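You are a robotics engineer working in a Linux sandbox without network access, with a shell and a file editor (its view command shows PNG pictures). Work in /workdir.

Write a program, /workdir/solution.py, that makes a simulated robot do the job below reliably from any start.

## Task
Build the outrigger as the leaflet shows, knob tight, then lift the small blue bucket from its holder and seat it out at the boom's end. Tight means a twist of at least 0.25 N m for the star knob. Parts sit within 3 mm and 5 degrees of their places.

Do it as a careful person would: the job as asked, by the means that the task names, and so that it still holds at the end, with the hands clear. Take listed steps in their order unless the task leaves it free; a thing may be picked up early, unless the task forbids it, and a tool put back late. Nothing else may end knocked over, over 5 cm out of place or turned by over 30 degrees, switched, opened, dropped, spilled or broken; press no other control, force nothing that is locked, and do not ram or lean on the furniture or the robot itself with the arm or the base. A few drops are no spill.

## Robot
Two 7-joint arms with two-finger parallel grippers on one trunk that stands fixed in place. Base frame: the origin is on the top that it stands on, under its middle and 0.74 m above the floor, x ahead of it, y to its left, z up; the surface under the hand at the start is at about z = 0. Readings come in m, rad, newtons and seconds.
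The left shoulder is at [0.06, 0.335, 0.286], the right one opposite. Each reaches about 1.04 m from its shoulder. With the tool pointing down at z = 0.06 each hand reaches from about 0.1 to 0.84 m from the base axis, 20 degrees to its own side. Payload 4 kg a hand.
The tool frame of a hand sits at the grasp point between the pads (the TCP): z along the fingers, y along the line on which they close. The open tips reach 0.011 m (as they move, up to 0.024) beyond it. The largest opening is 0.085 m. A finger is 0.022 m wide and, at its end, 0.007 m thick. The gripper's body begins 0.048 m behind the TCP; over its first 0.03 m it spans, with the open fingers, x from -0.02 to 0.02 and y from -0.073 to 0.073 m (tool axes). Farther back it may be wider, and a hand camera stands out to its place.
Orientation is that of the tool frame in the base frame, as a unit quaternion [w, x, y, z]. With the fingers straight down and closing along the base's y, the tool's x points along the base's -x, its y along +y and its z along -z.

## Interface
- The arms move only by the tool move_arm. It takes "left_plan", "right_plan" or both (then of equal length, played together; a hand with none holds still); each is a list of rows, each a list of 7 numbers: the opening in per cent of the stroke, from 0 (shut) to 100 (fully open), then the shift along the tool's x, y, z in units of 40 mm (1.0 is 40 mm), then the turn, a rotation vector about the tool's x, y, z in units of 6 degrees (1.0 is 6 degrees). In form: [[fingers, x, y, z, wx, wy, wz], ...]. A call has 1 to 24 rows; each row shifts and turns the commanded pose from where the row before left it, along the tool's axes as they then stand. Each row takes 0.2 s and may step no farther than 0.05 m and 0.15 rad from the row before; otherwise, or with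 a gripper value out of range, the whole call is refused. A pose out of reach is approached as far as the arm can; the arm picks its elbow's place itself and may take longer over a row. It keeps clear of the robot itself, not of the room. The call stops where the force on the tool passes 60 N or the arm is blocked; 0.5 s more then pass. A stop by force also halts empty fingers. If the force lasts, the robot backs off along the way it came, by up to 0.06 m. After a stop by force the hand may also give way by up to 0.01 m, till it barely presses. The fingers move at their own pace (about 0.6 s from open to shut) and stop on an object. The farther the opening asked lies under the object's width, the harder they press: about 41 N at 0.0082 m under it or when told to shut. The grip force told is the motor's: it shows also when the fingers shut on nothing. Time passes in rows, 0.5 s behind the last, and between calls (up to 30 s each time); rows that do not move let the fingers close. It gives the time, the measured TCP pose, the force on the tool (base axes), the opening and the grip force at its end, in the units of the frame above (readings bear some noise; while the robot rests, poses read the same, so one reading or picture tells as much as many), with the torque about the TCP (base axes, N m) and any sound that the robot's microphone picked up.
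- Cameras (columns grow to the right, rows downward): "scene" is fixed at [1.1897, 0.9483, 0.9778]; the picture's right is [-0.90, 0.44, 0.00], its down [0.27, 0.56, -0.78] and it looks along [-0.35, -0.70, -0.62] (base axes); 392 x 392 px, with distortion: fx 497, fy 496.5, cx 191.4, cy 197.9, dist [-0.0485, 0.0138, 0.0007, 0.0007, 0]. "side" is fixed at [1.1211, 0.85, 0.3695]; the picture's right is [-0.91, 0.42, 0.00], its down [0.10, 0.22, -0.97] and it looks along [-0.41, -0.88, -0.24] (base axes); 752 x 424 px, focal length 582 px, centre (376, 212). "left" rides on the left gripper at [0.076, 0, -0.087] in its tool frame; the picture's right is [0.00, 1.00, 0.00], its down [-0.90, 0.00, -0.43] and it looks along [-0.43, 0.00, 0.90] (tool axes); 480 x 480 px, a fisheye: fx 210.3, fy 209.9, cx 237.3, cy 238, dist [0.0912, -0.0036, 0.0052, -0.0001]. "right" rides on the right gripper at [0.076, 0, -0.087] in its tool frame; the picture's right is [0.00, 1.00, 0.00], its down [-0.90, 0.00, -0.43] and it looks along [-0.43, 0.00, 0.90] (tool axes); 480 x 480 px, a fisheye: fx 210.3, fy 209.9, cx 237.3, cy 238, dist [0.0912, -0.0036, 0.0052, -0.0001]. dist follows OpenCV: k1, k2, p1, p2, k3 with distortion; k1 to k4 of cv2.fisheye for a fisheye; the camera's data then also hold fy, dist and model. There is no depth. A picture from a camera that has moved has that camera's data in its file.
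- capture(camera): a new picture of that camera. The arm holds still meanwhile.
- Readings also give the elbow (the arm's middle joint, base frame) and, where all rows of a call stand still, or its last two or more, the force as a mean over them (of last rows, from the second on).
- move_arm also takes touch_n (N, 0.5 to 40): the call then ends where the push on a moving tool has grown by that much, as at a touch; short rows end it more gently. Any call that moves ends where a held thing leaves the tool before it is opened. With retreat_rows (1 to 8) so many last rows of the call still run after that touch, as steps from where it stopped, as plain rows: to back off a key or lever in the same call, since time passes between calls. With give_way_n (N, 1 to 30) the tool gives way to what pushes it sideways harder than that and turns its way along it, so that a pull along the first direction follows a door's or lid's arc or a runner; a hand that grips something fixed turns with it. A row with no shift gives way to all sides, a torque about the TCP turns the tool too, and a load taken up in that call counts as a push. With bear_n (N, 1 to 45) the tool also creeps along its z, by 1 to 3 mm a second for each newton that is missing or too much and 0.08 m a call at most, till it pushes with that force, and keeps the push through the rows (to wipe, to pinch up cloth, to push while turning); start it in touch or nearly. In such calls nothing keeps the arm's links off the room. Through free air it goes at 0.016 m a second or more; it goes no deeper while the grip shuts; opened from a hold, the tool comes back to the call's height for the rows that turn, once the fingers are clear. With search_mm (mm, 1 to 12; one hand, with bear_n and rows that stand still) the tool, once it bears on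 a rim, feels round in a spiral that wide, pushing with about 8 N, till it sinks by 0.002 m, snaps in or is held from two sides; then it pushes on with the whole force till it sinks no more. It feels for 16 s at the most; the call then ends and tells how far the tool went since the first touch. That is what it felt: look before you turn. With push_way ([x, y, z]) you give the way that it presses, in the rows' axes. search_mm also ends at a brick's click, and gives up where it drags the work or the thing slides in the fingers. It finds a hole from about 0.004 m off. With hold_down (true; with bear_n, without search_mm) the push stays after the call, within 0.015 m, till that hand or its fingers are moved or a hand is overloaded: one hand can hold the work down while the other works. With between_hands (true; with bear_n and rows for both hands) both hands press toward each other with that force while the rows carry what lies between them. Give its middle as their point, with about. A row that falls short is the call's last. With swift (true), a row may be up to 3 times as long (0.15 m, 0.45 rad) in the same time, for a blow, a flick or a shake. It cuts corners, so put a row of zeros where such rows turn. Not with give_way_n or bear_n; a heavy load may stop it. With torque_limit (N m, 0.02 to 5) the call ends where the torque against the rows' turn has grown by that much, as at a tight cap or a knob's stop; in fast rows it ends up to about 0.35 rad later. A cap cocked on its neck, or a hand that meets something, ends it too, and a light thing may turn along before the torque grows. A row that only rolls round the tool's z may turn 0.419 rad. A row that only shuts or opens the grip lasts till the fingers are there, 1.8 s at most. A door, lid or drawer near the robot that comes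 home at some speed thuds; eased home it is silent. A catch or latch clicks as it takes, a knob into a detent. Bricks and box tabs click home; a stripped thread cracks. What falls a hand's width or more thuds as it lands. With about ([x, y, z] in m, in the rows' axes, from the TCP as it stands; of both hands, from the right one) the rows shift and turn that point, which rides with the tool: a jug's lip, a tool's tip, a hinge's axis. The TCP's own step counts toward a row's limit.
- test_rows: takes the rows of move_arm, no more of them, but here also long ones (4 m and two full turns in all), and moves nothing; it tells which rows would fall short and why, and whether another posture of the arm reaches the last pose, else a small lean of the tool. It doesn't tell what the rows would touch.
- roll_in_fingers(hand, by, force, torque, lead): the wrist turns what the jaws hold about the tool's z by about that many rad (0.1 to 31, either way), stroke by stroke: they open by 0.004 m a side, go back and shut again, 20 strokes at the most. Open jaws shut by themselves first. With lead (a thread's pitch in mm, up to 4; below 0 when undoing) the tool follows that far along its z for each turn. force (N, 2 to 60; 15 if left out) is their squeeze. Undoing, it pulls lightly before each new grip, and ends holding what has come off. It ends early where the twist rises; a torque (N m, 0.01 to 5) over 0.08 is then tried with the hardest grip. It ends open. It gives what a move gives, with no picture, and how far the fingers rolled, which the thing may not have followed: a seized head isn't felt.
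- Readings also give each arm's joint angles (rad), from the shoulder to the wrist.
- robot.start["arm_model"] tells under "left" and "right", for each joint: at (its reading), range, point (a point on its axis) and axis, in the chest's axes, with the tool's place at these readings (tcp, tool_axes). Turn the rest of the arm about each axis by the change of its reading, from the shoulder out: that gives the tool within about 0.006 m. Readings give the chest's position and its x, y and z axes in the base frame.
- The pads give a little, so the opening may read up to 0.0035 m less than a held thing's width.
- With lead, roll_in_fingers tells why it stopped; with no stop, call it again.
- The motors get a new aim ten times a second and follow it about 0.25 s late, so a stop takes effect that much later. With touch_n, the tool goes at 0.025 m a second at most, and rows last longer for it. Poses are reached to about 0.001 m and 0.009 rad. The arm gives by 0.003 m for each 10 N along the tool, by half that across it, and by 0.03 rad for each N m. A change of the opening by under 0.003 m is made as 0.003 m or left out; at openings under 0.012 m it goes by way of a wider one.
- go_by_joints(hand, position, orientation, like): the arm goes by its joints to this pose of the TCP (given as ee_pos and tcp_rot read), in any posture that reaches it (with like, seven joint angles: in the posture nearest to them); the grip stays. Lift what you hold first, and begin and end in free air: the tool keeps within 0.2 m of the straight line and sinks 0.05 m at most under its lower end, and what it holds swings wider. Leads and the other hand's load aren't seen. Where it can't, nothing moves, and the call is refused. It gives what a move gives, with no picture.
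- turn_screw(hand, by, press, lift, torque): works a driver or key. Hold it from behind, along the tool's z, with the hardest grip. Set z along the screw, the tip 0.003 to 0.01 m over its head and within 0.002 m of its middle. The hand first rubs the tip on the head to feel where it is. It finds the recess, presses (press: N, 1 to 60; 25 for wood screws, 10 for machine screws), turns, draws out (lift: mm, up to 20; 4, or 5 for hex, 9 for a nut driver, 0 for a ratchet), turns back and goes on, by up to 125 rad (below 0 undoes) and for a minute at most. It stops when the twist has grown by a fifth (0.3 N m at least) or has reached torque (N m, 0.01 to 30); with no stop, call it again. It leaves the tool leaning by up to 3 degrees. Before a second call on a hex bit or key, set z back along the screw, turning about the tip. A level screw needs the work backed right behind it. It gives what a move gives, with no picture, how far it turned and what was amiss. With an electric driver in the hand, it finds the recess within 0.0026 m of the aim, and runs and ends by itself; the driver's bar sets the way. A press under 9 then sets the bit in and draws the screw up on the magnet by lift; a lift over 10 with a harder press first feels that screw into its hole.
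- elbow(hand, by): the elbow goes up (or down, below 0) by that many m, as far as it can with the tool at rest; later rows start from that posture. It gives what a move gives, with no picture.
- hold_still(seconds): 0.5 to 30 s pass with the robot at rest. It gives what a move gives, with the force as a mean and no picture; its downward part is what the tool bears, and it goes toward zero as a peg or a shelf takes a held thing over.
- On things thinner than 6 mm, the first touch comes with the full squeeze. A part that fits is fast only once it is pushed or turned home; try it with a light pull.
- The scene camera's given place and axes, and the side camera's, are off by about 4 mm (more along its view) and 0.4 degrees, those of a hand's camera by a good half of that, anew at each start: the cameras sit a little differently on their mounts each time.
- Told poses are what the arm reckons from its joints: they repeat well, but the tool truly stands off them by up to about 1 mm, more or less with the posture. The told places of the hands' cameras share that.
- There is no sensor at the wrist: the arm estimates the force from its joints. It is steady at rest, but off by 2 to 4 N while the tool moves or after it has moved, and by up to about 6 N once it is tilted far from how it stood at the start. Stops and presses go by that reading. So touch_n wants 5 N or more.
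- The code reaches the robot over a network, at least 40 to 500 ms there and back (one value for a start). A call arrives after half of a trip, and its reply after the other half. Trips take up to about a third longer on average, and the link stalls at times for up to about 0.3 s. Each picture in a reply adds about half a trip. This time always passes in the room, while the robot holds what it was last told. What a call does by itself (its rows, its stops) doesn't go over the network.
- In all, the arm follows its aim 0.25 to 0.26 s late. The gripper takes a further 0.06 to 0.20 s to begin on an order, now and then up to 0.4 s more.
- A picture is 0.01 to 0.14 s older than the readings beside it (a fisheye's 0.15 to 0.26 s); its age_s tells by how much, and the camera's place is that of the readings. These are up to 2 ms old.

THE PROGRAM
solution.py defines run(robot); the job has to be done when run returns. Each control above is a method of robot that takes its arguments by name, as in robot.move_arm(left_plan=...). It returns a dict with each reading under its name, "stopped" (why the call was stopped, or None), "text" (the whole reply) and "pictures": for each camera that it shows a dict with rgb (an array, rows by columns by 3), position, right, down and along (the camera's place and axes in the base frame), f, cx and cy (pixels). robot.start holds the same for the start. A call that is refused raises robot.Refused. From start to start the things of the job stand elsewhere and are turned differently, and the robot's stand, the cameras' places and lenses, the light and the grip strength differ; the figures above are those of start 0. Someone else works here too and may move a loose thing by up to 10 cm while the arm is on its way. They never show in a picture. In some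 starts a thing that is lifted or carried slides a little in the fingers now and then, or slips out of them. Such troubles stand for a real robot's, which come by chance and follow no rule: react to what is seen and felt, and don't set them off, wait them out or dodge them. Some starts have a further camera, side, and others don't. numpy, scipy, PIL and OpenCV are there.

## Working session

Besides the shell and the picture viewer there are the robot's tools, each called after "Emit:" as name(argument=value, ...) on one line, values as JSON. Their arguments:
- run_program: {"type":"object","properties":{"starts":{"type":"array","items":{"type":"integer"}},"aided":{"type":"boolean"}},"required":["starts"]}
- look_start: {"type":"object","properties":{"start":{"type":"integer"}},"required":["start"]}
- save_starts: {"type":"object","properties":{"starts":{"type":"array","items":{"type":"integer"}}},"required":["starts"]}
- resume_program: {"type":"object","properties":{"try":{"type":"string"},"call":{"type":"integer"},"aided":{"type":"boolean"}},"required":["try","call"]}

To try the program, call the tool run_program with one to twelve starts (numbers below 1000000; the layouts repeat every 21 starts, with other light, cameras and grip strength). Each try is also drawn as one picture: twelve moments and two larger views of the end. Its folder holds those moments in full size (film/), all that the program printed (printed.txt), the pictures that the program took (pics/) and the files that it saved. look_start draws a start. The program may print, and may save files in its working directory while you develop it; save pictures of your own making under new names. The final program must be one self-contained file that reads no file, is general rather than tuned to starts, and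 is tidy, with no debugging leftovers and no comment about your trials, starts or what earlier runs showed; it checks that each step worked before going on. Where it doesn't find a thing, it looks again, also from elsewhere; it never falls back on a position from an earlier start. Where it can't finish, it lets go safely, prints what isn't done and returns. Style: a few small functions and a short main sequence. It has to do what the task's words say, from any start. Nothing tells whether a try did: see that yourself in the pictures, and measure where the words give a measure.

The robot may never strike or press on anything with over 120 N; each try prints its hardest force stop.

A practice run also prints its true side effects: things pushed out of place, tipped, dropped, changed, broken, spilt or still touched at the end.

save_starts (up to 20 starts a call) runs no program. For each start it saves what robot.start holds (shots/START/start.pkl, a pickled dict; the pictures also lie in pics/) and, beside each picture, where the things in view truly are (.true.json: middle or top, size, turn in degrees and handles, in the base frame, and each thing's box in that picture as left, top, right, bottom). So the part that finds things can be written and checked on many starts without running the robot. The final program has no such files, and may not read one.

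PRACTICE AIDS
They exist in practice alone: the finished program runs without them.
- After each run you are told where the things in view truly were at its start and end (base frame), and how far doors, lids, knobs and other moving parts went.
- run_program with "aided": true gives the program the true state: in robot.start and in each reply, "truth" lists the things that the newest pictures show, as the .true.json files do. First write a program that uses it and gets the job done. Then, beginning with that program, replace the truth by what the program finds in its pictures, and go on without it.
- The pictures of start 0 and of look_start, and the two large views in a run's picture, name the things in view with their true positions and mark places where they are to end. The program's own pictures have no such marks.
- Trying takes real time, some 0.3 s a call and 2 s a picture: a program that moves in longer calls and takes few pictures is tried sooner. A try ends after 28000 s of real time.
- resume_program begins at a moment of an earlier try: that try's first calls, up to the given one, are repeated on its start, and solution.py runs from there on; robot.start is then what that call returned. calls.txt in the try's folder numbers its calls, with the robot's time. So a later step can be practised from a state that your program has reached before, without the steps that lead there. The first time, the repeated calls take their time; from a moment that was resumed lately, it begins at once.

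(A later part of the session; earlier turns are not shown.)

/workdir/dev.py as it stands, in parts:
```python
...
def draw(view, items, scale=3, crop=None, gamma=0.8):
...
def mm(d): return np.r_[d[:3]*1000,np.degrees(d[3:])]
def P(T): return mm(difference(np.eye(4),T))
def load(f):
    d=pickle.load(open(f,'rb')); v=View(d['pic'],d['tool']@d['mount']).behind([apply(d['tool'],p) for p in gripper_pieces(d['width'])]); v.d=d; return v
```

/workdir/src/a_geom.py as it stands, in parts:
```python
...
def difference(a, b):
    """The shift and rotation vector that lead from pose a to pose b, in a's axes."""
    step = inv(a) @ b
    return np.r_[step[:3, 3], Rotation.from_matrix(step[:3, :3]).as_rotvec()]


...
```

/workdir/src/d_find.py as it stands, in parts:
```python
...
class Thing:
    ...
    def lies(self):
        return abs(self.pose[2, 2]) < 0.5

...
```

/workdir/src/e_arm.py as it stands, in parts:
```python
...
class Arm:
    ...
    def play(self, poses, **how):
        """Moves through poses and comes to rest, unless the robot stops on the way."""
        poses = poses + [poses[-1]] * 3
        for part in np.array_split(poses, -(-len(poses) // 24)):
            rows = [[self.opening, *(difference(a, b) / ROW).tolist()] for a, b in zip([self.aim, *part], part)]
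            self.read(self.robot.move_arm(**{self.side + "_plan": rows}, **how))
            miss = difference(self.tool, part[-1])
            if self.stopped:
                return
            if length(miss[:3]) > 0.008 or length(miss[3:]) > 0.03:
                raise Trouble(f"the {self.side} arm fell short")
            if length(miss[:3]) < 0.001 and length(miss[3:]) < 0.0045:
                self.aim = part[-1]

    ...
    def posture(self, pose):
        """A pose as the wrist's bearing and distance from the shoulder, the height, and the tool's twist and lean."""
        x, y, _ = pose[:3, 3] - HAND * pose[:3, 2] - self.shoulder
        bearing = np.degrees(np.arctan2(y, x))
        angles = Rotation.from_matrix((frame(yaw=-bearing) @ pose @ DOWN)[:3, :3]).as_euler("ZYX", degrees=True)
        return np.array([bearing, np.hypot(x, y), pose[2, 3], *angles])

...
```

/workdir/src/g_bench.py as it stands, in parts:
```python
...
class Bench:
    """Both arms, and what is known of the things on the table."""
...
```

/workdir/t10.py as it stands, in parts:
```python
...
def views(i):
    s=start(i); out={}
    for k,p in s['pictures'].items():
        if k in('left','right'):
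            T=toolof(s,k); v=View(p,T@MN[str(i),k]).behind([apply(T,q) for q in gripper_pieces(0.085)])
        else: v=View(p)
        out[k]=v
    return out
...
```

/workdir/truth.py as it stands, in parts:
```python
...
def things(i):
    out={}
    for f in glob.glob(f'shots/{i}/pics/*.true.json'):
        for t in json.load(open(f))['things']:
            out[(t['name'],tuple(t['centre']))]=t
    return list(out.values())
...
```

```bash
cd /workdir && cat src/g_bench.py src/h_job.py; cat dev.py sv.py t16.py truth.py solution.py
```

```text
# ---------------------------------------------------------------- the bench

# Places to look down from, in the plate's frame: a first round, then one from elsewhere and lower.
STATIONS = [[(-0.22, -0.08, 0.32), (0.04, -0.1, 0.32), (0.28, -0.06, 0.32), (0.48, 0.0, 0.32), (0.15, 0.14, 0.32)],
            [(-0.25, 0.15, 0.32), (-0.1, -0.2, 0.2), (0.16, -0.2, 0.2), (0.45, -0.2, 0.2), (0.4, 0.2, 0.32), (0.2, 0.05, 0.24)]]
COUNTS = {"leaflet": 1, "bucket": 1, "strip": 1, "cross": 1, "knob": 1, "boom": 1, "riser": 1, "sleeve": 4}


class Bench:
    """Both arms, and what is known of the things on the table."""

    def __init__(self, robot):
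        self.robot, self.things, self.views = robot, [], []
        self.arms = [Arm(robot, side) for side in ("left", "right")]
        columns = [post(*arm.shoulder[:2], 0.055, 0, 0.35) for arm in self.arms]
        self.fixtures = [Thing("trunk", np.eye(4), Shape(columns + [post(0, 0, 0.06, 0, 0.14), post(0, 0, 0.025, 0, 1.0)]))]

    def named(self, name, seated=None):
        return [thing for thing in self.things if thing.name == name and seated in (None, thing.seated)]

    def other(self, arm):
        return self.arms[arm is self.arms[0]]

    def obstacles(self, *but, more=()):
        return Obstacles([thing for thing in self.fixtures + self.things if thing not in but] + list(more))

    def travel(self, arm, target, lowest=0.0):
        path = route(arm, target, self.obstacles(arm.load), lowest)
        make_way(self.other(arm), np.vstack([arm.bulk(pose) for pose in path]), self.obstacles(more=[arm_as_thing(arm)]))
        arm.play(path)
        if arm.stopped:
            raise Trouble(arm.stopped)
        arm.raise_elbow()

    def look_over(self, point):
        """A picture, if one can be had, with a hand's camera over a point and its tool at that height."""
        obstacles, options = self.obstacles(), []
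        for arm, twist, turn in itertools.product(self.arms, (0, -60, 60), (0, -15, 15)):
            x, y, _ = point - arm.shoulder
            posture = np.degrees(np.arctan2(y, x)) + turn, max(np.hypot(x, y) - 0.07, 0.33), point[2], twist, 0, 0
            pose = arm.above(arm.pose(posture), 0)
            if obstacles.clearance(arm, pose, finger_points(STROKE)) > 0.03:
                options.append((length((pose @ arm.mount)[:2, 3] - point[:2]) + 0.02 * arm.strain(pose), arm, pose))
        for _, arm, pose in sorted(options, key=lambda option: option[0])[:6]:
            with contextlib.suppress(Trouble):
                self.travel(arm, pose, point[2])
                return [arm.look().behind(arm_as_thing(self.other(arm)).hulls())]
        return []

    def find_plate(self):
        """Finds the fixed plate, which sets the place of the work and a limit behind it."""
        pictures, hands = self.robot.start["pictures"], [arm.side for arm in self.arms]
        views = [arm.look(pictures[arm.side]) for arm in self.arms] + [View(pictures[key]) for key in pictures if key not in hands]
        for x, y in ((0.45, 0), (0.4, -0.3), (0.4, 0.3), (0.3, -0.5), (0.3, 0.5), (0, 0)):
            self.things = find(views, "plate", (0.4, 0), 0.85, self.fixtures)
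            if self.things:
                self.plate = self.things[0]
                turn_to_mark(views, self.plate, "yellow", rims(LABEL, -0.004)[0], 2)
                self.plate.seated = True
                return self.fixtures.append(Thing("limit", self.plate.pose, Shape([block(-0.6, 0, 0.3, 3, 0, 1.2)])))
            views += self.look_over(np.array([x, y, 0.32])) if x else []
        raise Trouble("the plate was not found")

    def survey(self):
        """Looks over the table and finds anew all that is loose; looks again from elsewhere for what is missing."""
        self.views = []
        for stations in STATIONS:
            for station in stations:
                self.views += self.look_over(apply(self.plate.pose, np.array(station)))
            self.things = [thing for thing in self.things if thing.seated]
            self.sort_out(self.views)
            if all(len(self.named(name)) == count for name, count in COUNTS.items() if name != "strip"):
                return

    def sort_out(self, views):
        """Finds the loose things in pictures, the large ones first, so that what they hide is left out."""
        self.plate.refit(views) if not self.named("riser", seated=True) else None
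        for name, count in COUNTS.items():
            count -= len(self.named(name))
            centre = apply(self.plate.pose, np.array([0.12, 0, 0]))
            self.things += find(views, name, centre, 0.62, self.things + self.fixtures, count) if count else []
            for thing in self.named(name) * (name in ("leaflet", "bucket")):
                if name == "bucket" and not thing.seated:
                    turn_to_mark(views, thing, "pale", HANDLE, 180)
                    self.things.append(Thing("holder", raised(thing.pose, -0.014)))
                views = [view.behind(thing.hulls()) for view in views]

    def free_spots(self, thing, goal, reserved):
        """(Pose, cost) seats on bare table amid the known things, clear of them and of reserved room."""
        outline = cv2.convexHull(np.float32([other.pose[:2, 3] for other in self.things] + [arm.shoulder[:2] for arm in self.arms]))
        cells = [cell for cell in grid(goal[:3, 3], 0.6)[::7, ::7].reshape(-1, 3)
                 if cv2.pointPolygonTest(outline, tuple(cell[:2]), True) > 0.01]
        obstacles, spots = self.obstacles(thing, more=reserved), []
        foot = np.unique((thing.shape.skin * (100, 100, 0)).round(), axis=0) / 100
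        for cell in sorted(cells, key=lambda cell: length(cell - goal[:3, 3]) + length(cell - thing.pose[:3, 3]) / 2):
            for turn in turns(12):
                points = apply(frame(*cell) @ turn, foot)
                if obstacles.distances(points).min() > 0.04 and evidence(self.views, points, "table").min() > 0:
                    spots.append((frame(*cell) @ turn, len(spots) / 200))
            if len(spots) > 150:
                break
        return spots + [(spot @ LYING, cost + 6) for spot, cost in spots if thing.lies()]
# ---------------------------------------------------------------- handling parts

# Each part in the leaflet's order: what it goes on, its seat there, and how far above that it enters.
Step = collections.namedtuple("Step", "name base seat entry")
STEPS = [Step("riser", "plate", frame(z=0.012), 0.067), Step("boom", "plate", frame(0.07, 0, 0.044), 0.035),
         Step("knob", "plate", frame(-0.045, 0, 0.0633), 0.016), Step("cross", "boom", frame(0.135, 0, 0.012), 0.013),
         *[Step("sleeve", "cross", frame(*pin), 0.034) for pin in PINS], Step("bucket", "cross", frame(z=0.014), 0.058)]


class Held:
    """A part's outline in the frame of the tool that holds it."""

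    def __init__(self, shape, held):
        self.shape, self.held = shape, held

    def outline(self, eye):
        lines, tint = self.shape.outline(apply(inv(self.held), eye))
        return apply(self.held, lines.reshape(-1, 3)).reshape(-1, 2, 3), tint


def still_held(arm):
    return abs(arm.width + 0.001 - WIDTHS[arm.load.name]) < 0.004


def measure_hold(arm):
    """Sees how the load lies in the fingers, where it may have slid; gives the picture with the load masked."""
    if not still_held(arm):
        raise Trouble(f"the {arm.load.name} is not in the fingers")
    view, small = arm.look(), arm.load.name in ("sleeve", "knob")
    spread = (0.001, 0.0002, 0.002, 0.003, 0.015, 0.003) if small else (0.002, 0.0005, 0.002, 0.03, 0.04, 0.01)
    outline = Held(arm.load.shape, arm.held)
    tool, share = fit([view], outline, arm.tool, spread)
    if share < 0.7:
        guesses = [arm.tool @ frame(x, 0, z, pitch=pitch) for x, z, pitch in itertools.product((-0.005, 0, 0.005), (0, 0.006), (-5, 0, 5))]
        tool, share = max((tool, share + 0.1), best_fit([view], outline, guesses, spread), key=lambda found: found[1])
    arm.held = inv(arm.tool) @ tool @ arm.held
    arm.load.pose = arm.tool @ arm.held
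    return view.behind(arm.load.hulls())


def pick_up(bench, plan):
    """Looks at a part from close by, grips it and lifts it."""
    arm, thing = plan.arm, plan.thing
    arm.opening = 100 * open_width(thing.name) / STROKE
    bench.travel(arm, arm.above(plan.pick, 0.05))
    before = thing.pose
    if thing.refit([arm.look()]) < 0.45 or apart(before, thing.pose) > 0.012:
        raise Trouble(f"the {thing.name} is not where it was")
    pick = thing.pose @ inv(before) @ plan.pick
    arm.slide(raised(pick, 0.025))
    arm.slide(pick, touch_n=10)
    if apart(arm.tool, pick) > 0.003:
        raise Trouble(f"the fingers met something over the {thing.name}")
    arm.grip(0)
    arm.load, arm.held = thing, inv(plan.grasp)
    if not still_held(arm):
        raise Trouble(f"the fingers missed the {thing.name}")
    arm.slide(raised(arm.aim, lift_for(thing)))


def lower_onto(arm, seat, entry):
    """Lowers the load till it rests on its seat, feeling round for the hole where it lands too high."""
    arm.slide(raised(seat, entry + 0.005) @ inv(arm.held))
    for _ in range(4):
        arm.slide(raised(arm.aim, seat[2, 3] - (arm.aim @ arm.held)[2, 3] - 0.008), touch_n=8)
        if not still_held(arm) or (arm.tool @ arm.held)[2, 3] - seat[2, 3] < 0.004:
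            return
        arm.play([arm.aim], bear_n=10, search_mm=4, push_way=(-arm.tool[2, :3]).tolist())
    raise Trouble(f"the {arm.load.name} does not go onto its seat")


def let_go(arm):
    """Opens the fingers and draws them up and clear."""
    thing, arm.load = arm.load, None
    arm.grip(100 * open_width(thing.name) / STROKE)
    arm.slide(raised(arm.aim, 0.025))
    arm.slide(arm.above(arm.aim, 0.03))


def carry(bench, plan, entry, base=None):
    """Takes a part to the planned place, which goes with its base, and sees it resting there."""
    arm, thing, seat = plan.arm, plan.thing, plan.place @ inv(plan.grasp)
    pick_up(bench, plan)
    measure_hold(arm)
    bench.travel(arm, arm.above(seat @ inv(arm.held), entry + 0.025))
    view = measure_hold(arm)
    if base:
        seen = copy.copy(base)
        if seen.refit([view], (0.001, 0.001, 0.0003, 0.001, 0.001, 0.005)) > 0.5:
            seat = seen.pose @ inv(base.pose) @ seat
    lower_onto(arm, seat, entry)
    let_go(arm)
    thing.pose = seat
    if thing.refit([arm.look()], guesses=turns(18)[:3] if thing.name == "knob" else turns(1)) < 0.4 or apart(thing.pose, seat) > 0.004:
        raise Trouble(f"the {thing.name} is not on its seat")


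def set_aside(bench, thing, goal):
    """Stands a part on a free spot of the table, as near to a goal as may be."""
    earlier = itertools.takewhile(lambda step: step.name != thing.name, STEPS)
    plan = plan_move(bench.arms, thing, bench.free_spots(thing, goal, footprints(bench, earlier)), 0.01, bench.obstacles(thing))
    if plan:
        carry(bench, plan, 0.01)
    return bool(plan)


# ---------------------------------------------------------------- the job

def seat_of(bench, step):
    """Where a part belongs, by its base as that was seen or as it is to stand."""
    bases = bench.named(step.base, seated=True)
    return (bases[0].pose if bases else seat_of(bench, next(other for other in STEPS if other.name == step.base))) @ step.seat


def footprints(bench, steps):
    """The parts of these steps on their seats, drawn out down to the table."""
    def drawn_out(step):
        solids = SHAPES[step.name].solids + (0, 0, -0.1, 0, 0, 0.1, 0)
        return Thing(step.name, seat_of(bench, step), Shape(solids))
    return [drawn_out(step) for step in steps]


def plan_step(bench, step):
    """The best plan to bring one of the loose parts of a step to its seat, or None."""
    seat, count = seat_of(bench, step), SYMMETRY[step.name]
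    seats = [(seat @ turn, 0) for turn in turns(count)]
    if step.name == "bucket":
        seat[:3, :3] = bench.plate.pose[:3, :3]
        seats = [(seat @ turn, 3 * (k > 0)) for k, turn in enumerate(turns(8))]
    plans = [plan_move(bench.arms, thing, seats, step.entry, bench.obstacles(thing)) for thing in bench.named(step.name, False)]
    return min(filter(None, plans), key=lambda plan: plan.cost, default=None)


def fit_part(bench, step):
    """Clears a part's seat, then brings the part there, by way of the table if no one grasp will do."""
    for _ in range(8):
        parts, seat = bench.named(step.name, seated=False), seat_of(bench, step)
        if not parts:
            raise Trouble(f"no {step.name} was found")
        loose = [thing for thing in bench.things if thing.name in list(WIDTHS)[:-1] and not thing.seated and thing not in parts]
        room = Obstacles(footprints(bench, [step]))
        blockers = [thing for thing in loose if room.distances(np.vstack(thing.hulls())).min() < 0.02]
        plan = not blockers and plan_step(bench, step)
        if plan:
            carry(bench, plan, step.entry, bench.named(step.base)[0])
            plan.thing.seated = True
            return plan.thing
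        neighbours = sorted(loose + parts[1:], key=lambda thing: apart(thing.pose, parts[0].pose))
        if not any(set_aside(bench, thing, seat if thing in parts else thing.pose) for thing in blockers or parts + neighbours[:2]):
            break
    raise Trouble(f"there is no way to bring the {step.name} to its seat")


def tighten(bench, knob):
    """Turns the knob down its stud till it is tight."""
    seat, fingers = knob.pose, finger_points(open_width("knob"))
    obstacles, grasp = bench.obstacles(knob), grasp_at(frame(z=0.003), WIDTHS["knob"])
    options = []
    for arm, turn in itertools.product(bench.arms, turns(24)):
        sweep = [raised(seat @ turn @ frame(yaw=yaw) @ grasp, 0.002) for yaw in range(-100, 101, 25)]
        room = min(obstacles.clearance(arm, pose, fingers) for pose in sweep)
        options.append((max(map(arm.strain, sweep)) + 200 * max(0.02 - room, 0), arm, seat @ turn @ grasp))
    _, arm, pose = min(options, key=lambda option: option[0])
    arm.opening = 100 * open_width("knob") / STROKE
    bench.travel(arm, arm.above(pose, 0.05))
    arm.slide(raised(pose, 0.025))
    arm.slide(pose, touch_n=10)
    for _ in range(4):
        reply = bench.robot.roll_in_fingers(hand=arm.side, by=20, force=15, torque=TIGHT, lead=1.25)
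        arm.read(reply)
        arm.slide(raised(pose, arm.tool[2, 3] - pose[2, 3]), pace=1)
        if "rose to the torque" in reply["text"]:
            break
    arm.slide(arm.above(arm.aim, 0.055))
    knob.pose = raised(knob.pose, -0.0073)


TIGHT = 0.55


def persist(bench, action, *details):
    """Does a step; after a mishap it frees the hands, looks over the table anew and tries again."""
    for attempt in range(5, -1, -1):
        try:
            return action(bench, *details)
        except Trouble as trouble:
            print(f"{trouble}; looking again" if attempt else trouble)
            free_hands(bench)
            if not attempt:
                raise
            bench.survey()


def free_hands(bench):
    """Sets down what a hand still holds, and raises the open hands."""
    for arm in bench.arms:
        if arm.load and still_held(arm):
            with contextlib.suppress(Trouble):
                arm.slide(raised(arm.aim, 0.0))
        arm.load = None
        arm.grip(max(arm.opening, 100 * (arm.width + 0.02) / STROKE) if arm.width < 0.06 else 100)
        with contextlib.suppress(Trouble):
            arm.slide(arm.above(arm.aim, max(0, 0.2 - arm.tool[2, 3])))


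def run(robot):
    bench = Bench(robot)
    bench.find_plate()
    bench.survey()
    for step in STEPS:
        thing = persist(bench, fit_part, step)
        if step.name == "knob":
            persist(bench, tighten, thing)
    free_hands(bench)
import pickle, sys, time, glob, os, collections
for f in sorted(glob.glob('/workdir/src/[a-z]_*.py')): exec(compile(open(f).read(), f, 'exec'))
np.set_printoptions(precision=2,suppress=True,linewidth=200)
sys.path.insert(0,'/workdir')
from mont import mont
def draw(view, items, scale=3, crop=None, gamma=0.8):
    im=(255*(view.picture['rgb'][...,::-1]/255.)**gamma).astype(np.uint8)
    im=im.copy(); edge=cv2.morphologyEx((view.clear>0).astype(np.uint8),cv2.MORPH_GRADIENT,np.ones((2,2)))>0
    im[edge]=(im[edge]*0.5+[100,0,100]).astype(np.uint8)
    im=cv2.resize(im,None,fx=scale,fy=scale,interpolation=cv2.INTER_CUBIC)
    for shape,pose in items:
        if isinstance(shape,str): shape=SHAPES[shape]
        pts=shape.outline(apply(inv(pose),view.pose[:3,3]))[0].mean(1) if shape.edges else shape.skin
        for p in view.pixels(apply(pose,pts)):
            cv2.circle(im,tuple(np.round(((p+.5)*scale-.5)*8).clip(-1e5,1e5).astype(int).tolist()),8 if scale>1 else 2,(0,255,0),-1,cv2.LINE_AA,3)
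    if crop: im=im[crop[1]*scale:crop[3]*scale,crop[0]*scale:crop[2]*scale]
    return im
def mm(d): return np.r_[d[:3]*1000,np.degrees(d[3:])]
def P(T): return mm(difference(np.eye(4),T))
def load(f):
    d=pickle.load(open(f,'rb')); v=View(d['pic'],d['tool']@d['mount']).behind([apply(d['tool'],p) for p in gripper_pieces(d['width'])]); v.d=d; return v
from dev import *
from truth import *
PL=pickle.load(open('/workdir/plates.pkl','rb'))
def survey(i,run='018'):
    first,S=pickle.load(open(f'/workdir/runs/{run}_start{i}/survey.pkl','rb'))
    def mk(p,T,c):
        v=View(p,T); v.clear=np.float32(c); return v
    return [mk(*x) for x in first],[mk(*x) for x in S]
NAME={'riser block':'riser','boom':'boom','carrier cross':'cross','small bucket':'bucket','guide sleeve':'sleeve','star knob':'knob','outrigger leaflet':'leaflet','peg strip':'strip','small bucket holder':'holder'}
def true_things(i):
    out=[]
    for t in things(i):
        if t['name'] in NAME:
            n=NAME[t['name']]; T=frame(*t['centre'][:2],t['foot_top_z'][0],t['yaw'])
            if n=='sleeve' and t['centre'][2]<.02: T=T@frame(yaw=90)@LYING
            out.append(Thing(n,T))
    return out
# plans on true layouts, no robot
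from sv import *
class R: pass
def bench_for(i):
    r=R(); r.start=start(i); 
    import dev; dev.camera_mount=lambda p: CAMERA_MOUNT
    b=Bench(r); b.plate=Thing('plate',PL[i%21]); b.plate.seated=True
    b.things=[b.plate]+true_things(i)
    if not b.named('holder'): b.things.append(Thing('holder',raised(b.named('bucket')[0].pose,-.014)))
    b.fixtures.append(Thing("limit", b.plate.pose, Shape([block(-0.6, 0, 0.3, 3, 0, 1.2)])))
    return b
import dev
def fake_carry(bench,plan,entry,base=None):
    a=plan.arm; g=plan.grasp; tilt=np.degrees(np.arccos(min(1,-plan.pick[2,2]))); sp=[length(a.links(p)[2]-a.shoulder) for p in(plan.pick,plan.place)]
    s=f"{plan.thing.name[:4]}{'' if base else '>TABLE'}:{a.side[0]} c{plan.cost:.1f} t{tilt:.0f}"+(f" r{abs(np.degrees(np.arcsin(plan.pick[2,1]))):.0f}" if abs(plan.pick[2,1])>.01 and plan.thing.name!='bucket' else '')
    def go(T):
        p=route(a,T,bench.obstacles(a.load)); a.aim=a.tool=T; a.joints=[0]*6+[a.winding*np.radians(a.posture(T)[3])]; return max(q[2,3] for q in p)
    try:
        a.opening=100*open_width(plan.thing.name)/STROKE; a.width=open_width(plan.thing.name)
        go(a.above(plan.pick,.05)); a.aim=raised(plan.pick,lift_for(plan.thing)); a.load=plan.thing; a.held=inv(g); a.opening=0; a.width=WIDTHS[plan.thing.name]
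        s+=f" h{go(a.above(plan.place,entry+.025)):.2f}"; a.aim=a.above(plan.place,.055)
    except Trouble as e: s+=' NOROUTE'
    a.load=None
    plan.thing.pose=plan.place@inv(g); out.append(s)
EV=dev.evidence; dev.carry=fake_carry; dev.evidence=lambda v,p,c: EV(v,p,c) if v else np.ones(len(p))
if __name__=='__main__':
  for i in map(int,sys.argv[1:]):
    t0=time.time(); b=bench_for(i); out=[]
    try:
        for st in STEPS: fit_part(b,st)
    except Trouble as e: out.append('FAIL '+str(e))
    print(i,' | '.join(out),f'({time.time()-t0:.0f}s)',flush=True)
import json, glob, pickle, numpy as np
def things(i):
    out={}
    for f in glob.glob(f'shots/{i}/pics/*.true.json'):
        for t in json.load(open(f))['things']:
            out[(t['name'],tuple(t['centre']))]=t
    return list(out.values())
def start(i): return pickle.load(open(f'shots/{i}/start.pkl','rb'))
import sys; sys.path.insert(0,'/workdir')
from dev import *
def log(*a):
    with open('log.txt','a') as f: print(*a,file=f)
def run(robot):
    t0=time.time()
    b=Bench(robot); no=int(os.getcwd().split('start')[-1])
    plate=pickle.load(open('/workdir/plates.pkl','rb'))[no%21]
    b.fixtures.append(Thing('limit',plate,Shape([block(-0.6,0,0.3,3,0,1.2)])))
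    V=[View(p) if k in('scene','side') else [a for a in b.arms if a.side==k][0].view(p) for k,p in robot.start['pictures'].items()]
    first=[(v.picture,v.pose,v.clear>0) for v in V]; S=[]
    b.fixtures.append(Thing('all',plate,Shape([block(0,0.25,0.5,0.25,0,0.265)])))
    for x,y in STATIONS:
        vs=b.look_over(apply(plate,np.array([x,y,0])),0.32)
        log((x,y),[P(inv(plate)@v.pose)[:3].round() for v in vs],[(a.posture_now()[[0,1,3]],round(a.elbow[2]-a.links(a.tool)[1][2],2)) for a in b.arms],round(time.time()-t0))
        S+=[(v.picture,v.pose,v.clear>0) for v in vs]
    pickle.dump((first,S),open('survey.pkl','wb'))
```

View /workdir/start0/pics/000_scene.png

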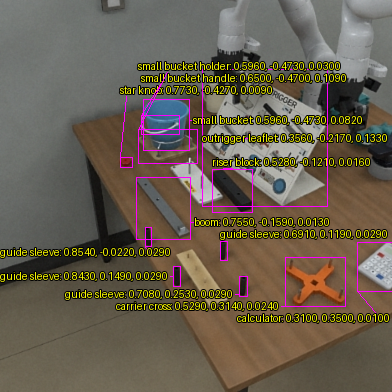

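```bash
cd /workdir && cat t17.py t18.py mont.py; python3 -c "
from truth import *
for t in things(0): print(t)
"; ls runs; ls runs/018_start0
```

```text
from t16 import *
def top(b,label):
    im=np.full((420,640,3),235,np.uint8)
    px=lambda p:(np.c_[p[:,0]+.5,.5-p[:,1]]*520).astype(np.int32)
    for t in b.things+b.fixtures[:1]:
        for h in t.hulls():
            cv2.polylines(im,[cv2.convexHull(px(apply(inv(b.plate.pose),h)))],True,(0,0,0) if not t.seated else (200,0,0),1)
    for t in footprints(b,STEPS[:4]):
        for h in t.hulls(): cv2.polylines(im,[cv2.convexHull(px(apply(inv(b.plate.pose),h)))],True,(0,160,0),1)
    cv2.putText(im,label,(5,20),0,.7,(0,0,255),2); return im
if __name__=='__main__':
    mont([top(bench_for(i),str(i)) for i in map(int,sys.argv[1:])],3,'v/a.png',1)
from t16 import *
F,S=survey(6); b=bench_for(6); b.things=[b.plate]; b.sort_out(S)
for t in b.things: print(t.name,P(inv(b.plate.pose)@t.pose).round(),end='; ')
t=[t for t in b.named('sleeve') if t.lies()][0]; ob=b.obstacles(t,*b.named('boom'),*b.named('riser'),more=[Thing(s.name,seat_of(b,s)) for s in STEPS[:4]]); pts=finger_points(open_width('sleeve'))
print()
for a in b.arms:
  for g,c in grasps(t):
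    for asp in [np.eye(4), inv(LYING) @ frame(yaw=180) @ LYING]:
        T=t.pose@asp@g; balls=a.bulk(T)
        print(a.side,a.posture(T),a.strain(T),np.round([ob.distances(apply(T,pts)).min(),(ob.distances(balls[:,:3])-balls[:,3]).min(),(balls@(0,0,1,-1)).min()],3)*1000)
b=bench_for(3); t=b.named('boom')[0]; a=b.arms[1]; seat=seat_of(b,STEPS[1])
for x in (-.03,.03):
 for yaw in (0,180):
  for roll in (-9,-7,-5,5,7,9):
    g=grasp_at(frame(x,0,.0015,yaw),.034,0,roll); T=t.pose@g
    if length(a.links(T)[2]-a.shoulder)<.74: print(x,yaw,roll,round(length(a.links(T)[2]-a.shoulder),3),a.strain(T),a.strain(raised(T,.02)),a.strain(seat@g),a.posture(seat@g)[3])
import sys, cv2, numpy as np
def mont(files, cols, out, scale=1.0, labels=None):
    ims=[cv2.imread(f) if isinstance(f,str) else f for f in files]
    h=max(i.shape[0] for i in ims); w=max(i.shape[1] for i in ims)
    rows=(len(ims)+cols-1)//cols
    M=np.zeros((rows*h,cols*w,3),np.uint8)
    for k,i in enumerate(ims):
        i=i.copy()
        if i.ndim==2: i=cv2.cvtColor(i,cv2.COLOR_GRAY2BGR)
        if labels: cv2.putText(i,str(labels[k]),(5,18),0,0.6,(0,255,255),2)
        M[k//cols*h:k//cols*h+i.shape[0],k%cols*w:k%cols*w+i.shape[1]]=i
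    if scale!=1: M=cv2.resize(M,None,fx=scale,fy=scale,interpolation=cv2.INTER_CUBIC if scale>1 else cv2.INTER_AREA)
    cv2.imwrite(out,M)
{'name': 'riser block', 'centre': [0.528, -0.121, 0.016], 'size': [0.19, 0.036, 0.032], 'yaw': 89.0, 'tilt': 0, 'foot_top_z': [0.0, 0.032], 'box': [81, 216, 155, 237]}
{'name': 'boom', 'centre': [0.755, -0.159, 0.013], 'size': [0.31, 0.034, 0.025], 'yaw': 93.0, 'tilt': 0, 'foot_top_z': [0.0, 0.025], 'box': [83, 285, 176, 305]}
{'name': 'carrier cross', 'centre': [0.529, 0.314, 0.024], 'size': [0.17, 0.17, 0.048], 'yaw': -159.0, 'tilt': 0, 'foot_top_z': [0.0, 0.048], 'box': [262, 190, 334, 262]}
{'name': 'small bucket', 'centre': [0.596, -0.473, 0.082], 'size': [0.162, 0.159, 0.136], 'yaw': 93.0, 'tilt': 0, 'foot_top_z': [0.014, 0.15], 'box': [-20, 231, 48, 300]}
{'name': 'guide sleeve', 'centre': [0.854, -0.022, 0.029], 'size': [0.016, 0.015, 0.058], 'yaw': -43.0, 'tilt': 0, 'foot_top_z': [0.0, 0.058], 'box': [167, 318, 179, 336]}
{'name': 'guide sleeve', 'centre': [0.843, 0.149, 0.029], 'size': [0.016, 0.015, 0.058], 'yaw': -10.0, 'tilt': 0, 'foot_top_z': [0.0, 0.058], 'box': [225, 318, 232, 336]}
{'name': 'guide sleeve', 'centre': [0.691, 0.119, 0.029], 'size': [0.016, 0.015, 0.058], 'yaw': -63.0, 'tilt': 0, 'foot_top_z': [0.0, 0.058], 'box': [210, 278, 220, 297]}
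{'name': 'guide sleeve', 'centre': [0.708, 0.253, 0.029], 'size': [0.016, 0.015, 0.058], 'yaw': -96.0, 'tilt': 0, 'foot_top_z': [0.0, 0.058], 'box': [263, 282, 271, 301]}
{'name': 'star knob', 'centre': [0.773, -0.427, 0.009], 'size': [0.04, 0.04, 0.018], 'yaw': -78.0, 'tilt': 0, 'foot_top_z': [0.0, 0.018], 'box': [56, 287, 68, 299]}
{'name': 'outrigger leaflet', 'centre': [0.356, -0.217, 0.133], 'size': [0.42, 0.193, 0.265], 'yaw': 99.0, 'tilt': 0, 'foot_top_z': [0.0, 0.265], 'box': [-30, 54, 174, 218]}
{'name': 'small bucket handle', 'centre': [0.65, -0.47, 0.109], 'handles': [[0.682, -0.469, 0.094]], 'moves': 'turns', 'axis': [0.04, -1.0, 0.0], 'pivot': [0.596, -0.473, 0.134], 'now': -25.0, 'shut_open': [-25.0, 205.0], 'box': [17, 266, 33, 287]}
{'name': 'small bucket holder', 'centre': [0.596, -0.473, 0.03], 'size': [0.17, 0.17, 0.059], 'yaw': 93.0, 'tilt': 0, 'foot_top_z': [0.0, 0.059], 'box': [5, 219, 62, 277]}
{'name': 'calculator', 'centre': [0.31, 0.35, 0.01], 'size': [0.1, 0.145, 0.02], 'yaw': 104.0, 'tilt': 0, 'foot_top_z': [0.0, 0.02], 'box': [291, 85, 352, 170]}
003_start10
004_start0
005_start0
006_start0
007_start0
008_start0
009_start0
010_start0
011_start0
012_start0
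013_start0
014_start0
015_start6
016_start0
016_start6
017_start0
017_start10
017_start5
018_start0
018_start1
018_start10
018_start2
018_start3
018_start4
018_start5
018_start6
018_start7
018_start8
018_start9
calls.txt
film
film.png
log.txt
pics
printed.txt
solution.py
survey.pkl
```

```bash
cd /workdir && cat > wrap.py <<'EOF'
# development wrapper: logs calls and fits
import dev, os, time, pickle, traceback, numpy as np
from dev import *
N=[0]; B=[None]; T0=time.time()
def log(*a):
    with open('log.txt','a') as f: print(*a,file=f)
def rel(T):
    b=B[0]
    return P(inv(b.plate.pose)@T).round(1) if b is not None and hasattr(b,'plate') else P(T).round(1)
class Spy:
    def __init__(s,r): s.r=r; s.start=r.start; s.Refused=r.Refused; s.last=r.start
    def __getattr__(s,k):
        f=getattr(s.r,k)
        def g(**kw):
            N[0]+=1; rep=f(**kw); s.last=rep
            side=kw.get('hand') or kw.get('camera') or ('left' if 'left_plan' in kw else 'right')
            short={a:(len(v) if a.endswith('plan') else np.round(v,2).tolist() if isinstance(v,(list,float)) else v) for a,v in kw.items()}
            if side in('left','right') and side+'_ee_pos' in rep and k!='capture':
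                log(f"  #{N[0]} t{rep['t']:.0f} {k} {short} p{np.array(rep[side+'_ee_pos'])*1000} F{np.array(rep[side+'_force'])} w{rep[side+'_gripper_width']*1000:.1f}",rep['stopped'] or '',(rep['text'].split('\n')[0][:300] if k not in('move_arm','capture') or 'search_mm' in kw else ''),rep.get('sound') or '')
            if 'truth' in rep and rep['truth']: s.truth=rep['truth']
            return rep
        return g
def trace(owner,name,fmt):
    f=getattr(owner,name)
    def g(*a,**k):
        t=time.time()
        try: r=f(*a,**k)
        except Trouble as e:
            log(f'{name} TROUBLE {e}'); raise
        try: s=fmt(r,*a,**k)
        except Exception as e: s='fmt '+repr(e)
        if s: log(name,s,f'[{time.time()-t:.1f}s]')
        return r
    setattr(owner,name,g)
_init=Bench.__init__
def init(s,r): B[0]=s; _init(s,r)
Bench.__init__=init
K=[0]; QUIET=[False]
_refit=Thing.refit
def refit(s,views,*a,**k):
    before=s.pose; share=_refit(s,views,*a,**k)
    if len(views)==1:
        K[0]+=1; log(f'refit[{K[0]}] {s.name} share {share:.2f} moved {mm(difference(before,s.pose)).round(1)} at {rel(s.pose)}')
        cv2.imwrite(f'fit{K[0]:02d}_{s.name}.jpg',draw(views[0],[(s.shape,s.pose)],2))
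        pickle.dump((views[0].picture,views[0].pose,views[0].clear>0,s.name,before,s.pose),open(f'fit{K[0]:02d}.pkl','wb'))
    return share
Thing.refit=refit
_mh=dev.measure_hold
def mh(arm,*a,**k):
    before=arm.held; v=_mh(arm,*a,**k); K[0]+=1
    log(f'hold[{K[0]}] {arm.load.name} moved {mm(difference(before,arm.held)).round(1)} w {arm.width*1000:.1f}')
    cv2.imwrite(f'fit{K[0]:02d}_hold_{arm.load.name}.jpg',draw(v,[(arm.load.shape,arm.load.pose)],2))
    pickle.dump((v.picture,v.pose,arm.tool,arm.width,arm.load.name,before,arm.held),open(f'hold{K[0]:02d}.pkl','wb'))
    return v
dev.measure_hold=mh
trace(Bench,'find_plate',lambda r,b:P(b.plate.pose))
trace(Bench,'survey',lambda r,b,*a:f'{len(b.views)} views; plate {P(b.plate.pose)}; '+'; '.join(f'{t.name}{"*"*t.seated} {rel(t.pose)[[0,1,2,5]].round().astype(int).tolist()}{"L"*t.lies()}' for t in b.things))
def planfmt(p,*a,**k):
    return 'none' if not p else f'{p.thing.name} {p.arm.side} cost {p.cost:.1f} pick {p.arm.posture(p.pick)} place {p.arm.posture(p.place)}'
trace(dev,'plan_step',planfmt)
trace(dev,'set_aside',lambda r,b,t,*a:f'{t.name} {r}')
trace(dev,'fit_part',lambda r,b,s:f'=== {s.name} DONE {rel(r.pose)}')
trace(dev,'tighten',lambda r,*a:'=== DONE')
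def go(robot,fn=None):
    spy=Spy(robot)
    try: (fn or dev.run)(spy)
    except Exception: log(traceback.format_exc()); print(traceback.format_exc()[-600:])
    log(f'END calls {N[0]} t {spy.last["t"]:.0f} wall {time.time()-T0:.0f}')
EOF
cat > solution.py <<'EOF'
import sys; sys.path.insert(0,'/workdir')
import wrap
def run(robot): wrap.go(robot)
EOF
```

```text
(no output)
```

Emit:
run_program(starts=[0])

```text
start 0: the program ran to its end; ended at 0 s after 0 calls; force stops 0; side effects: none; picture: runs/019_start0/film.png
truly, at the start (base frame, m): riser block middle [0.528, -0.121, 0.016], turned 89.0 degrees; boom middle [0.755, -0.159, 0.013], turned 93.0 degrees; carrier cross middle [0.529, 0.314, 0.024], turned -159.0 degrees; small bucket middle [0.596, -0.473, 0.082], turned 93.0 degrees; guide sleeve middle [0.854, -0.022, 0.029], turned -43.0 degrees; guide sleeve middle [0.843, 0.149, 0.029], turned -10.0 degrees; guide sleeve middle [0.691, 0.119, 0.029], turned -63.0 degrees; guide sleeve middle [0.708, 0.253, 0.029], turned -96.0 degrees; star knob middle [0.773, -0.427, 0.009], turned -78.0 degrees; outrigger leaflet middle [0.356, -0.217, 0.133], turned 99.0 degrees; small bucket handle middle [0.65, -0.47, 0.109], turned to -25.0 degrees (shut -25.0, open 205.0); small bucket holder middle [0.596, -0.473, 0.03], turned 93.0 degrees; calculator middle [0.31, 0.35, 0.01], turned 104.0 degrees
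truly, at the end (base frame, m): riser block middle [0.528, -0.121, 0.016], turned 89.0 degrees; boom middle [0.755, -0.159, 0.013], turned 93.0 degrees; carrier cross middle [0.529, 0.314, 0.024], turned -159.0 degrees; small bucket middle [0.596, -0.473, 0.082], turned 93.0 degrees; guide sleeve middle [0.854, -0.022, 0.029], turned -43.0 degrees; guide sleeve middle [0.843, 0.149, 0.029], turned -10.0 degrees; guide sleeve middle [0.691, 0.119, 0.029], turned -63.0 degrees; guide sleeve middle [0.708, 0.253, 0.029], turned -96.0 degrees; star knob middle [0.773, -0.427, 0.009], turned -78.0 degrees; outrigger leaflet middle [0.356, -0.217, 0.133], turned 99.0 degrees; small bucket handle middle [0.65, -0.47, 0.109], turned to -25.0 degrees (shut -25.0, open 205.0); small bucket holder middle [0.596, -0.473, 0.03], turned 93.0 degrees; calculator middle [0.31, 0.35, 0.01], turned 104.0 degrees
truly, parts that move: small bucket handle turns from -25 (shut) to 205 (open) degrees: -25 at the start, -25 to -25 on the way, -25 at the end
Traceback (most recent call last):
  File "/workdir/wrap.py", line 66, in go
    try: (fn or dev.run)(spy)
         ~~~~~~~~~~~~~~~^^^^^
  File "/workdir/src/h_job.py", line 208, in run
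    bench.find_plate()
    ~~~~~~~~~~~~~~~~^^
  File "/workdir/wrap.py", line 32, in g
    if s: log(name,s,f'[{time.time()-t:.1f}s]')
       ^
ValueError: The truth value of an array with more than one element is ambiguous. Use a.any() or a.all()
```

```bash
cd /workdir && cat runs/019_start0/log.txt | cut -c1-260
```

```text
Traceback (most recent call last):
  File "/workdir/wrap.py", line 66, in go
    try: (fn or dev.run)(spy)
         ~~~~~~~~~~~~~~~^^^^^
  File "/workdir/src/h_job.py", line 208, in run
    bench.find_plate()
    ~~~~~~~~~~~~~~~~^^
  File "/workdir/wrap.py", line 32, in g
    if s: log(name,s,f'[{time.time()-t:.1f}s]')
       ^
ValueError: The truth value of an array with more than one element is ambiguous. Use a.any() or a.all()

END calls 0 t 0 wall 2
```

```bash
cd /workdir && sed -i "s/lambda r,b:P(b.plate.pose))/lambda r,b:str(P(b.plate.pose)))/" wrap.py
```

```text
(no output)
```

Emit:
run_program(starts=[0])

```text
start 0: the program ran to its end; ended at 846 s after 293 calls; force stops 0; side effects: none; picture: runs/020_start0/film.png
truly, at the start (base frame, m): riser block middle [0.528, -0.121, 0.016], turned 89.0 degrees; boom middle [0.755, -0.159, 0.013], turned 93.0 degrees; carrier cross middle [0.529, 0.314, 0.024], turned -159.0 degrees; small bucket middle [0.596, -0.473, 0.082], turned 93.0 degrees; guide sleeve middle [0.854, -0.022, 0.029], turned -43.0 degrees; guide sleeve middle [0.843, 0.149, 0.029], turned -10.0 degrees; guide sleeve middle [0.691, 0.119, 0.029], turned -63.0 degrees; guide sleeve middle [0.708, 0.253, 0.029], turned -96.0 degrees; star knob middle [0.773, -0.427, 0.009], turned -78.0 degrees; outrigger leaflet middle [0.356, -0.217, 0.133], turned 99.0 degrees; small bucket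 handle middle [0.65, -0.47, 0.109], turned to -25.0 degrees (shut -25.0, open 205.0); small bucket holder middle [0.596, -0.473, 0.03], turned 93.0 degrees; calculator middle [0.31, 0.35, 0.01], turned 104.0 degrees
truly, at the end (base frame, m): riser block middle [0.605, -0.219, 0.028], turned 90.0 degrees; boom middle [0.606, -0.15, 0.056], turned 90.0 degrees; carrier cross middle [0.606, -0.015, 0.08], turned 180.0 degrees; small bucket middle [0.596, -0.473, 0.082], turned 93.0 degrees; guide sleeve middle [0.854, -0.022, 0.029], turned -43.0 degrees; guide sleeve middle [0.843, 0.149, 0.029], turned -10.0 degrees; guide sleeve middle [0.691, 0.119, 0.029], turned -63.0 degrees; guide sleeve middle [0.708, 0.253, 0.029], turned -96.0 degrees; star knob middle [0.605, -0.265, 0.065], turned -100.0 degrees; outrigger leaflet middle [0.356, -0.217, 0.133], turned 99.0 degrees; calculator middle [0.31, 0.35, 0.01], turned 104.0 degrees; peg strip middle [0.78, 0.16, 0.013], turned 90.0 degrees
truly, parts that move: small bucket handle turns from -25 (shut) to 205 (open) degrees: -25 at the start, -25 to -25 on the way, -25 at the end; light switch rocker turns from -7 (shut) to 7 (open) degrees: 7 at the start, 7 to 7 on the way, 7 at the end
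the right arm fell short; looking again
the right arm fell short; looking again
the left arm fell short; looking again
no cross was found; looking again
no cross was found; looking again
no cross was found; looking again
no cross was found; looking again
no cross was found
Traceback (most recent call last):
  File "/workdir/wrap.py", line 66, in go
    try: (fn or dev.run)(spy)
         ~~~~~~~~~~~~~~~^^^^^
  File "/workdir/src/h_job.py", line 211, in run
    thing = persist(bench, fit_part, step)
  File "/workdir/src/h_job.py", line 185, in persist
    return action(bench, *details)
  File "/workdir/wrap.py", line 27, in g
    try: r=f(*a,**k)
           ~^^^^^^^^
  File "/workdir/src/h_job.py", line 139, in fit_part
    raise Trouble(f"no {step.name} was found")
dev.Trouble: no cross was found
```

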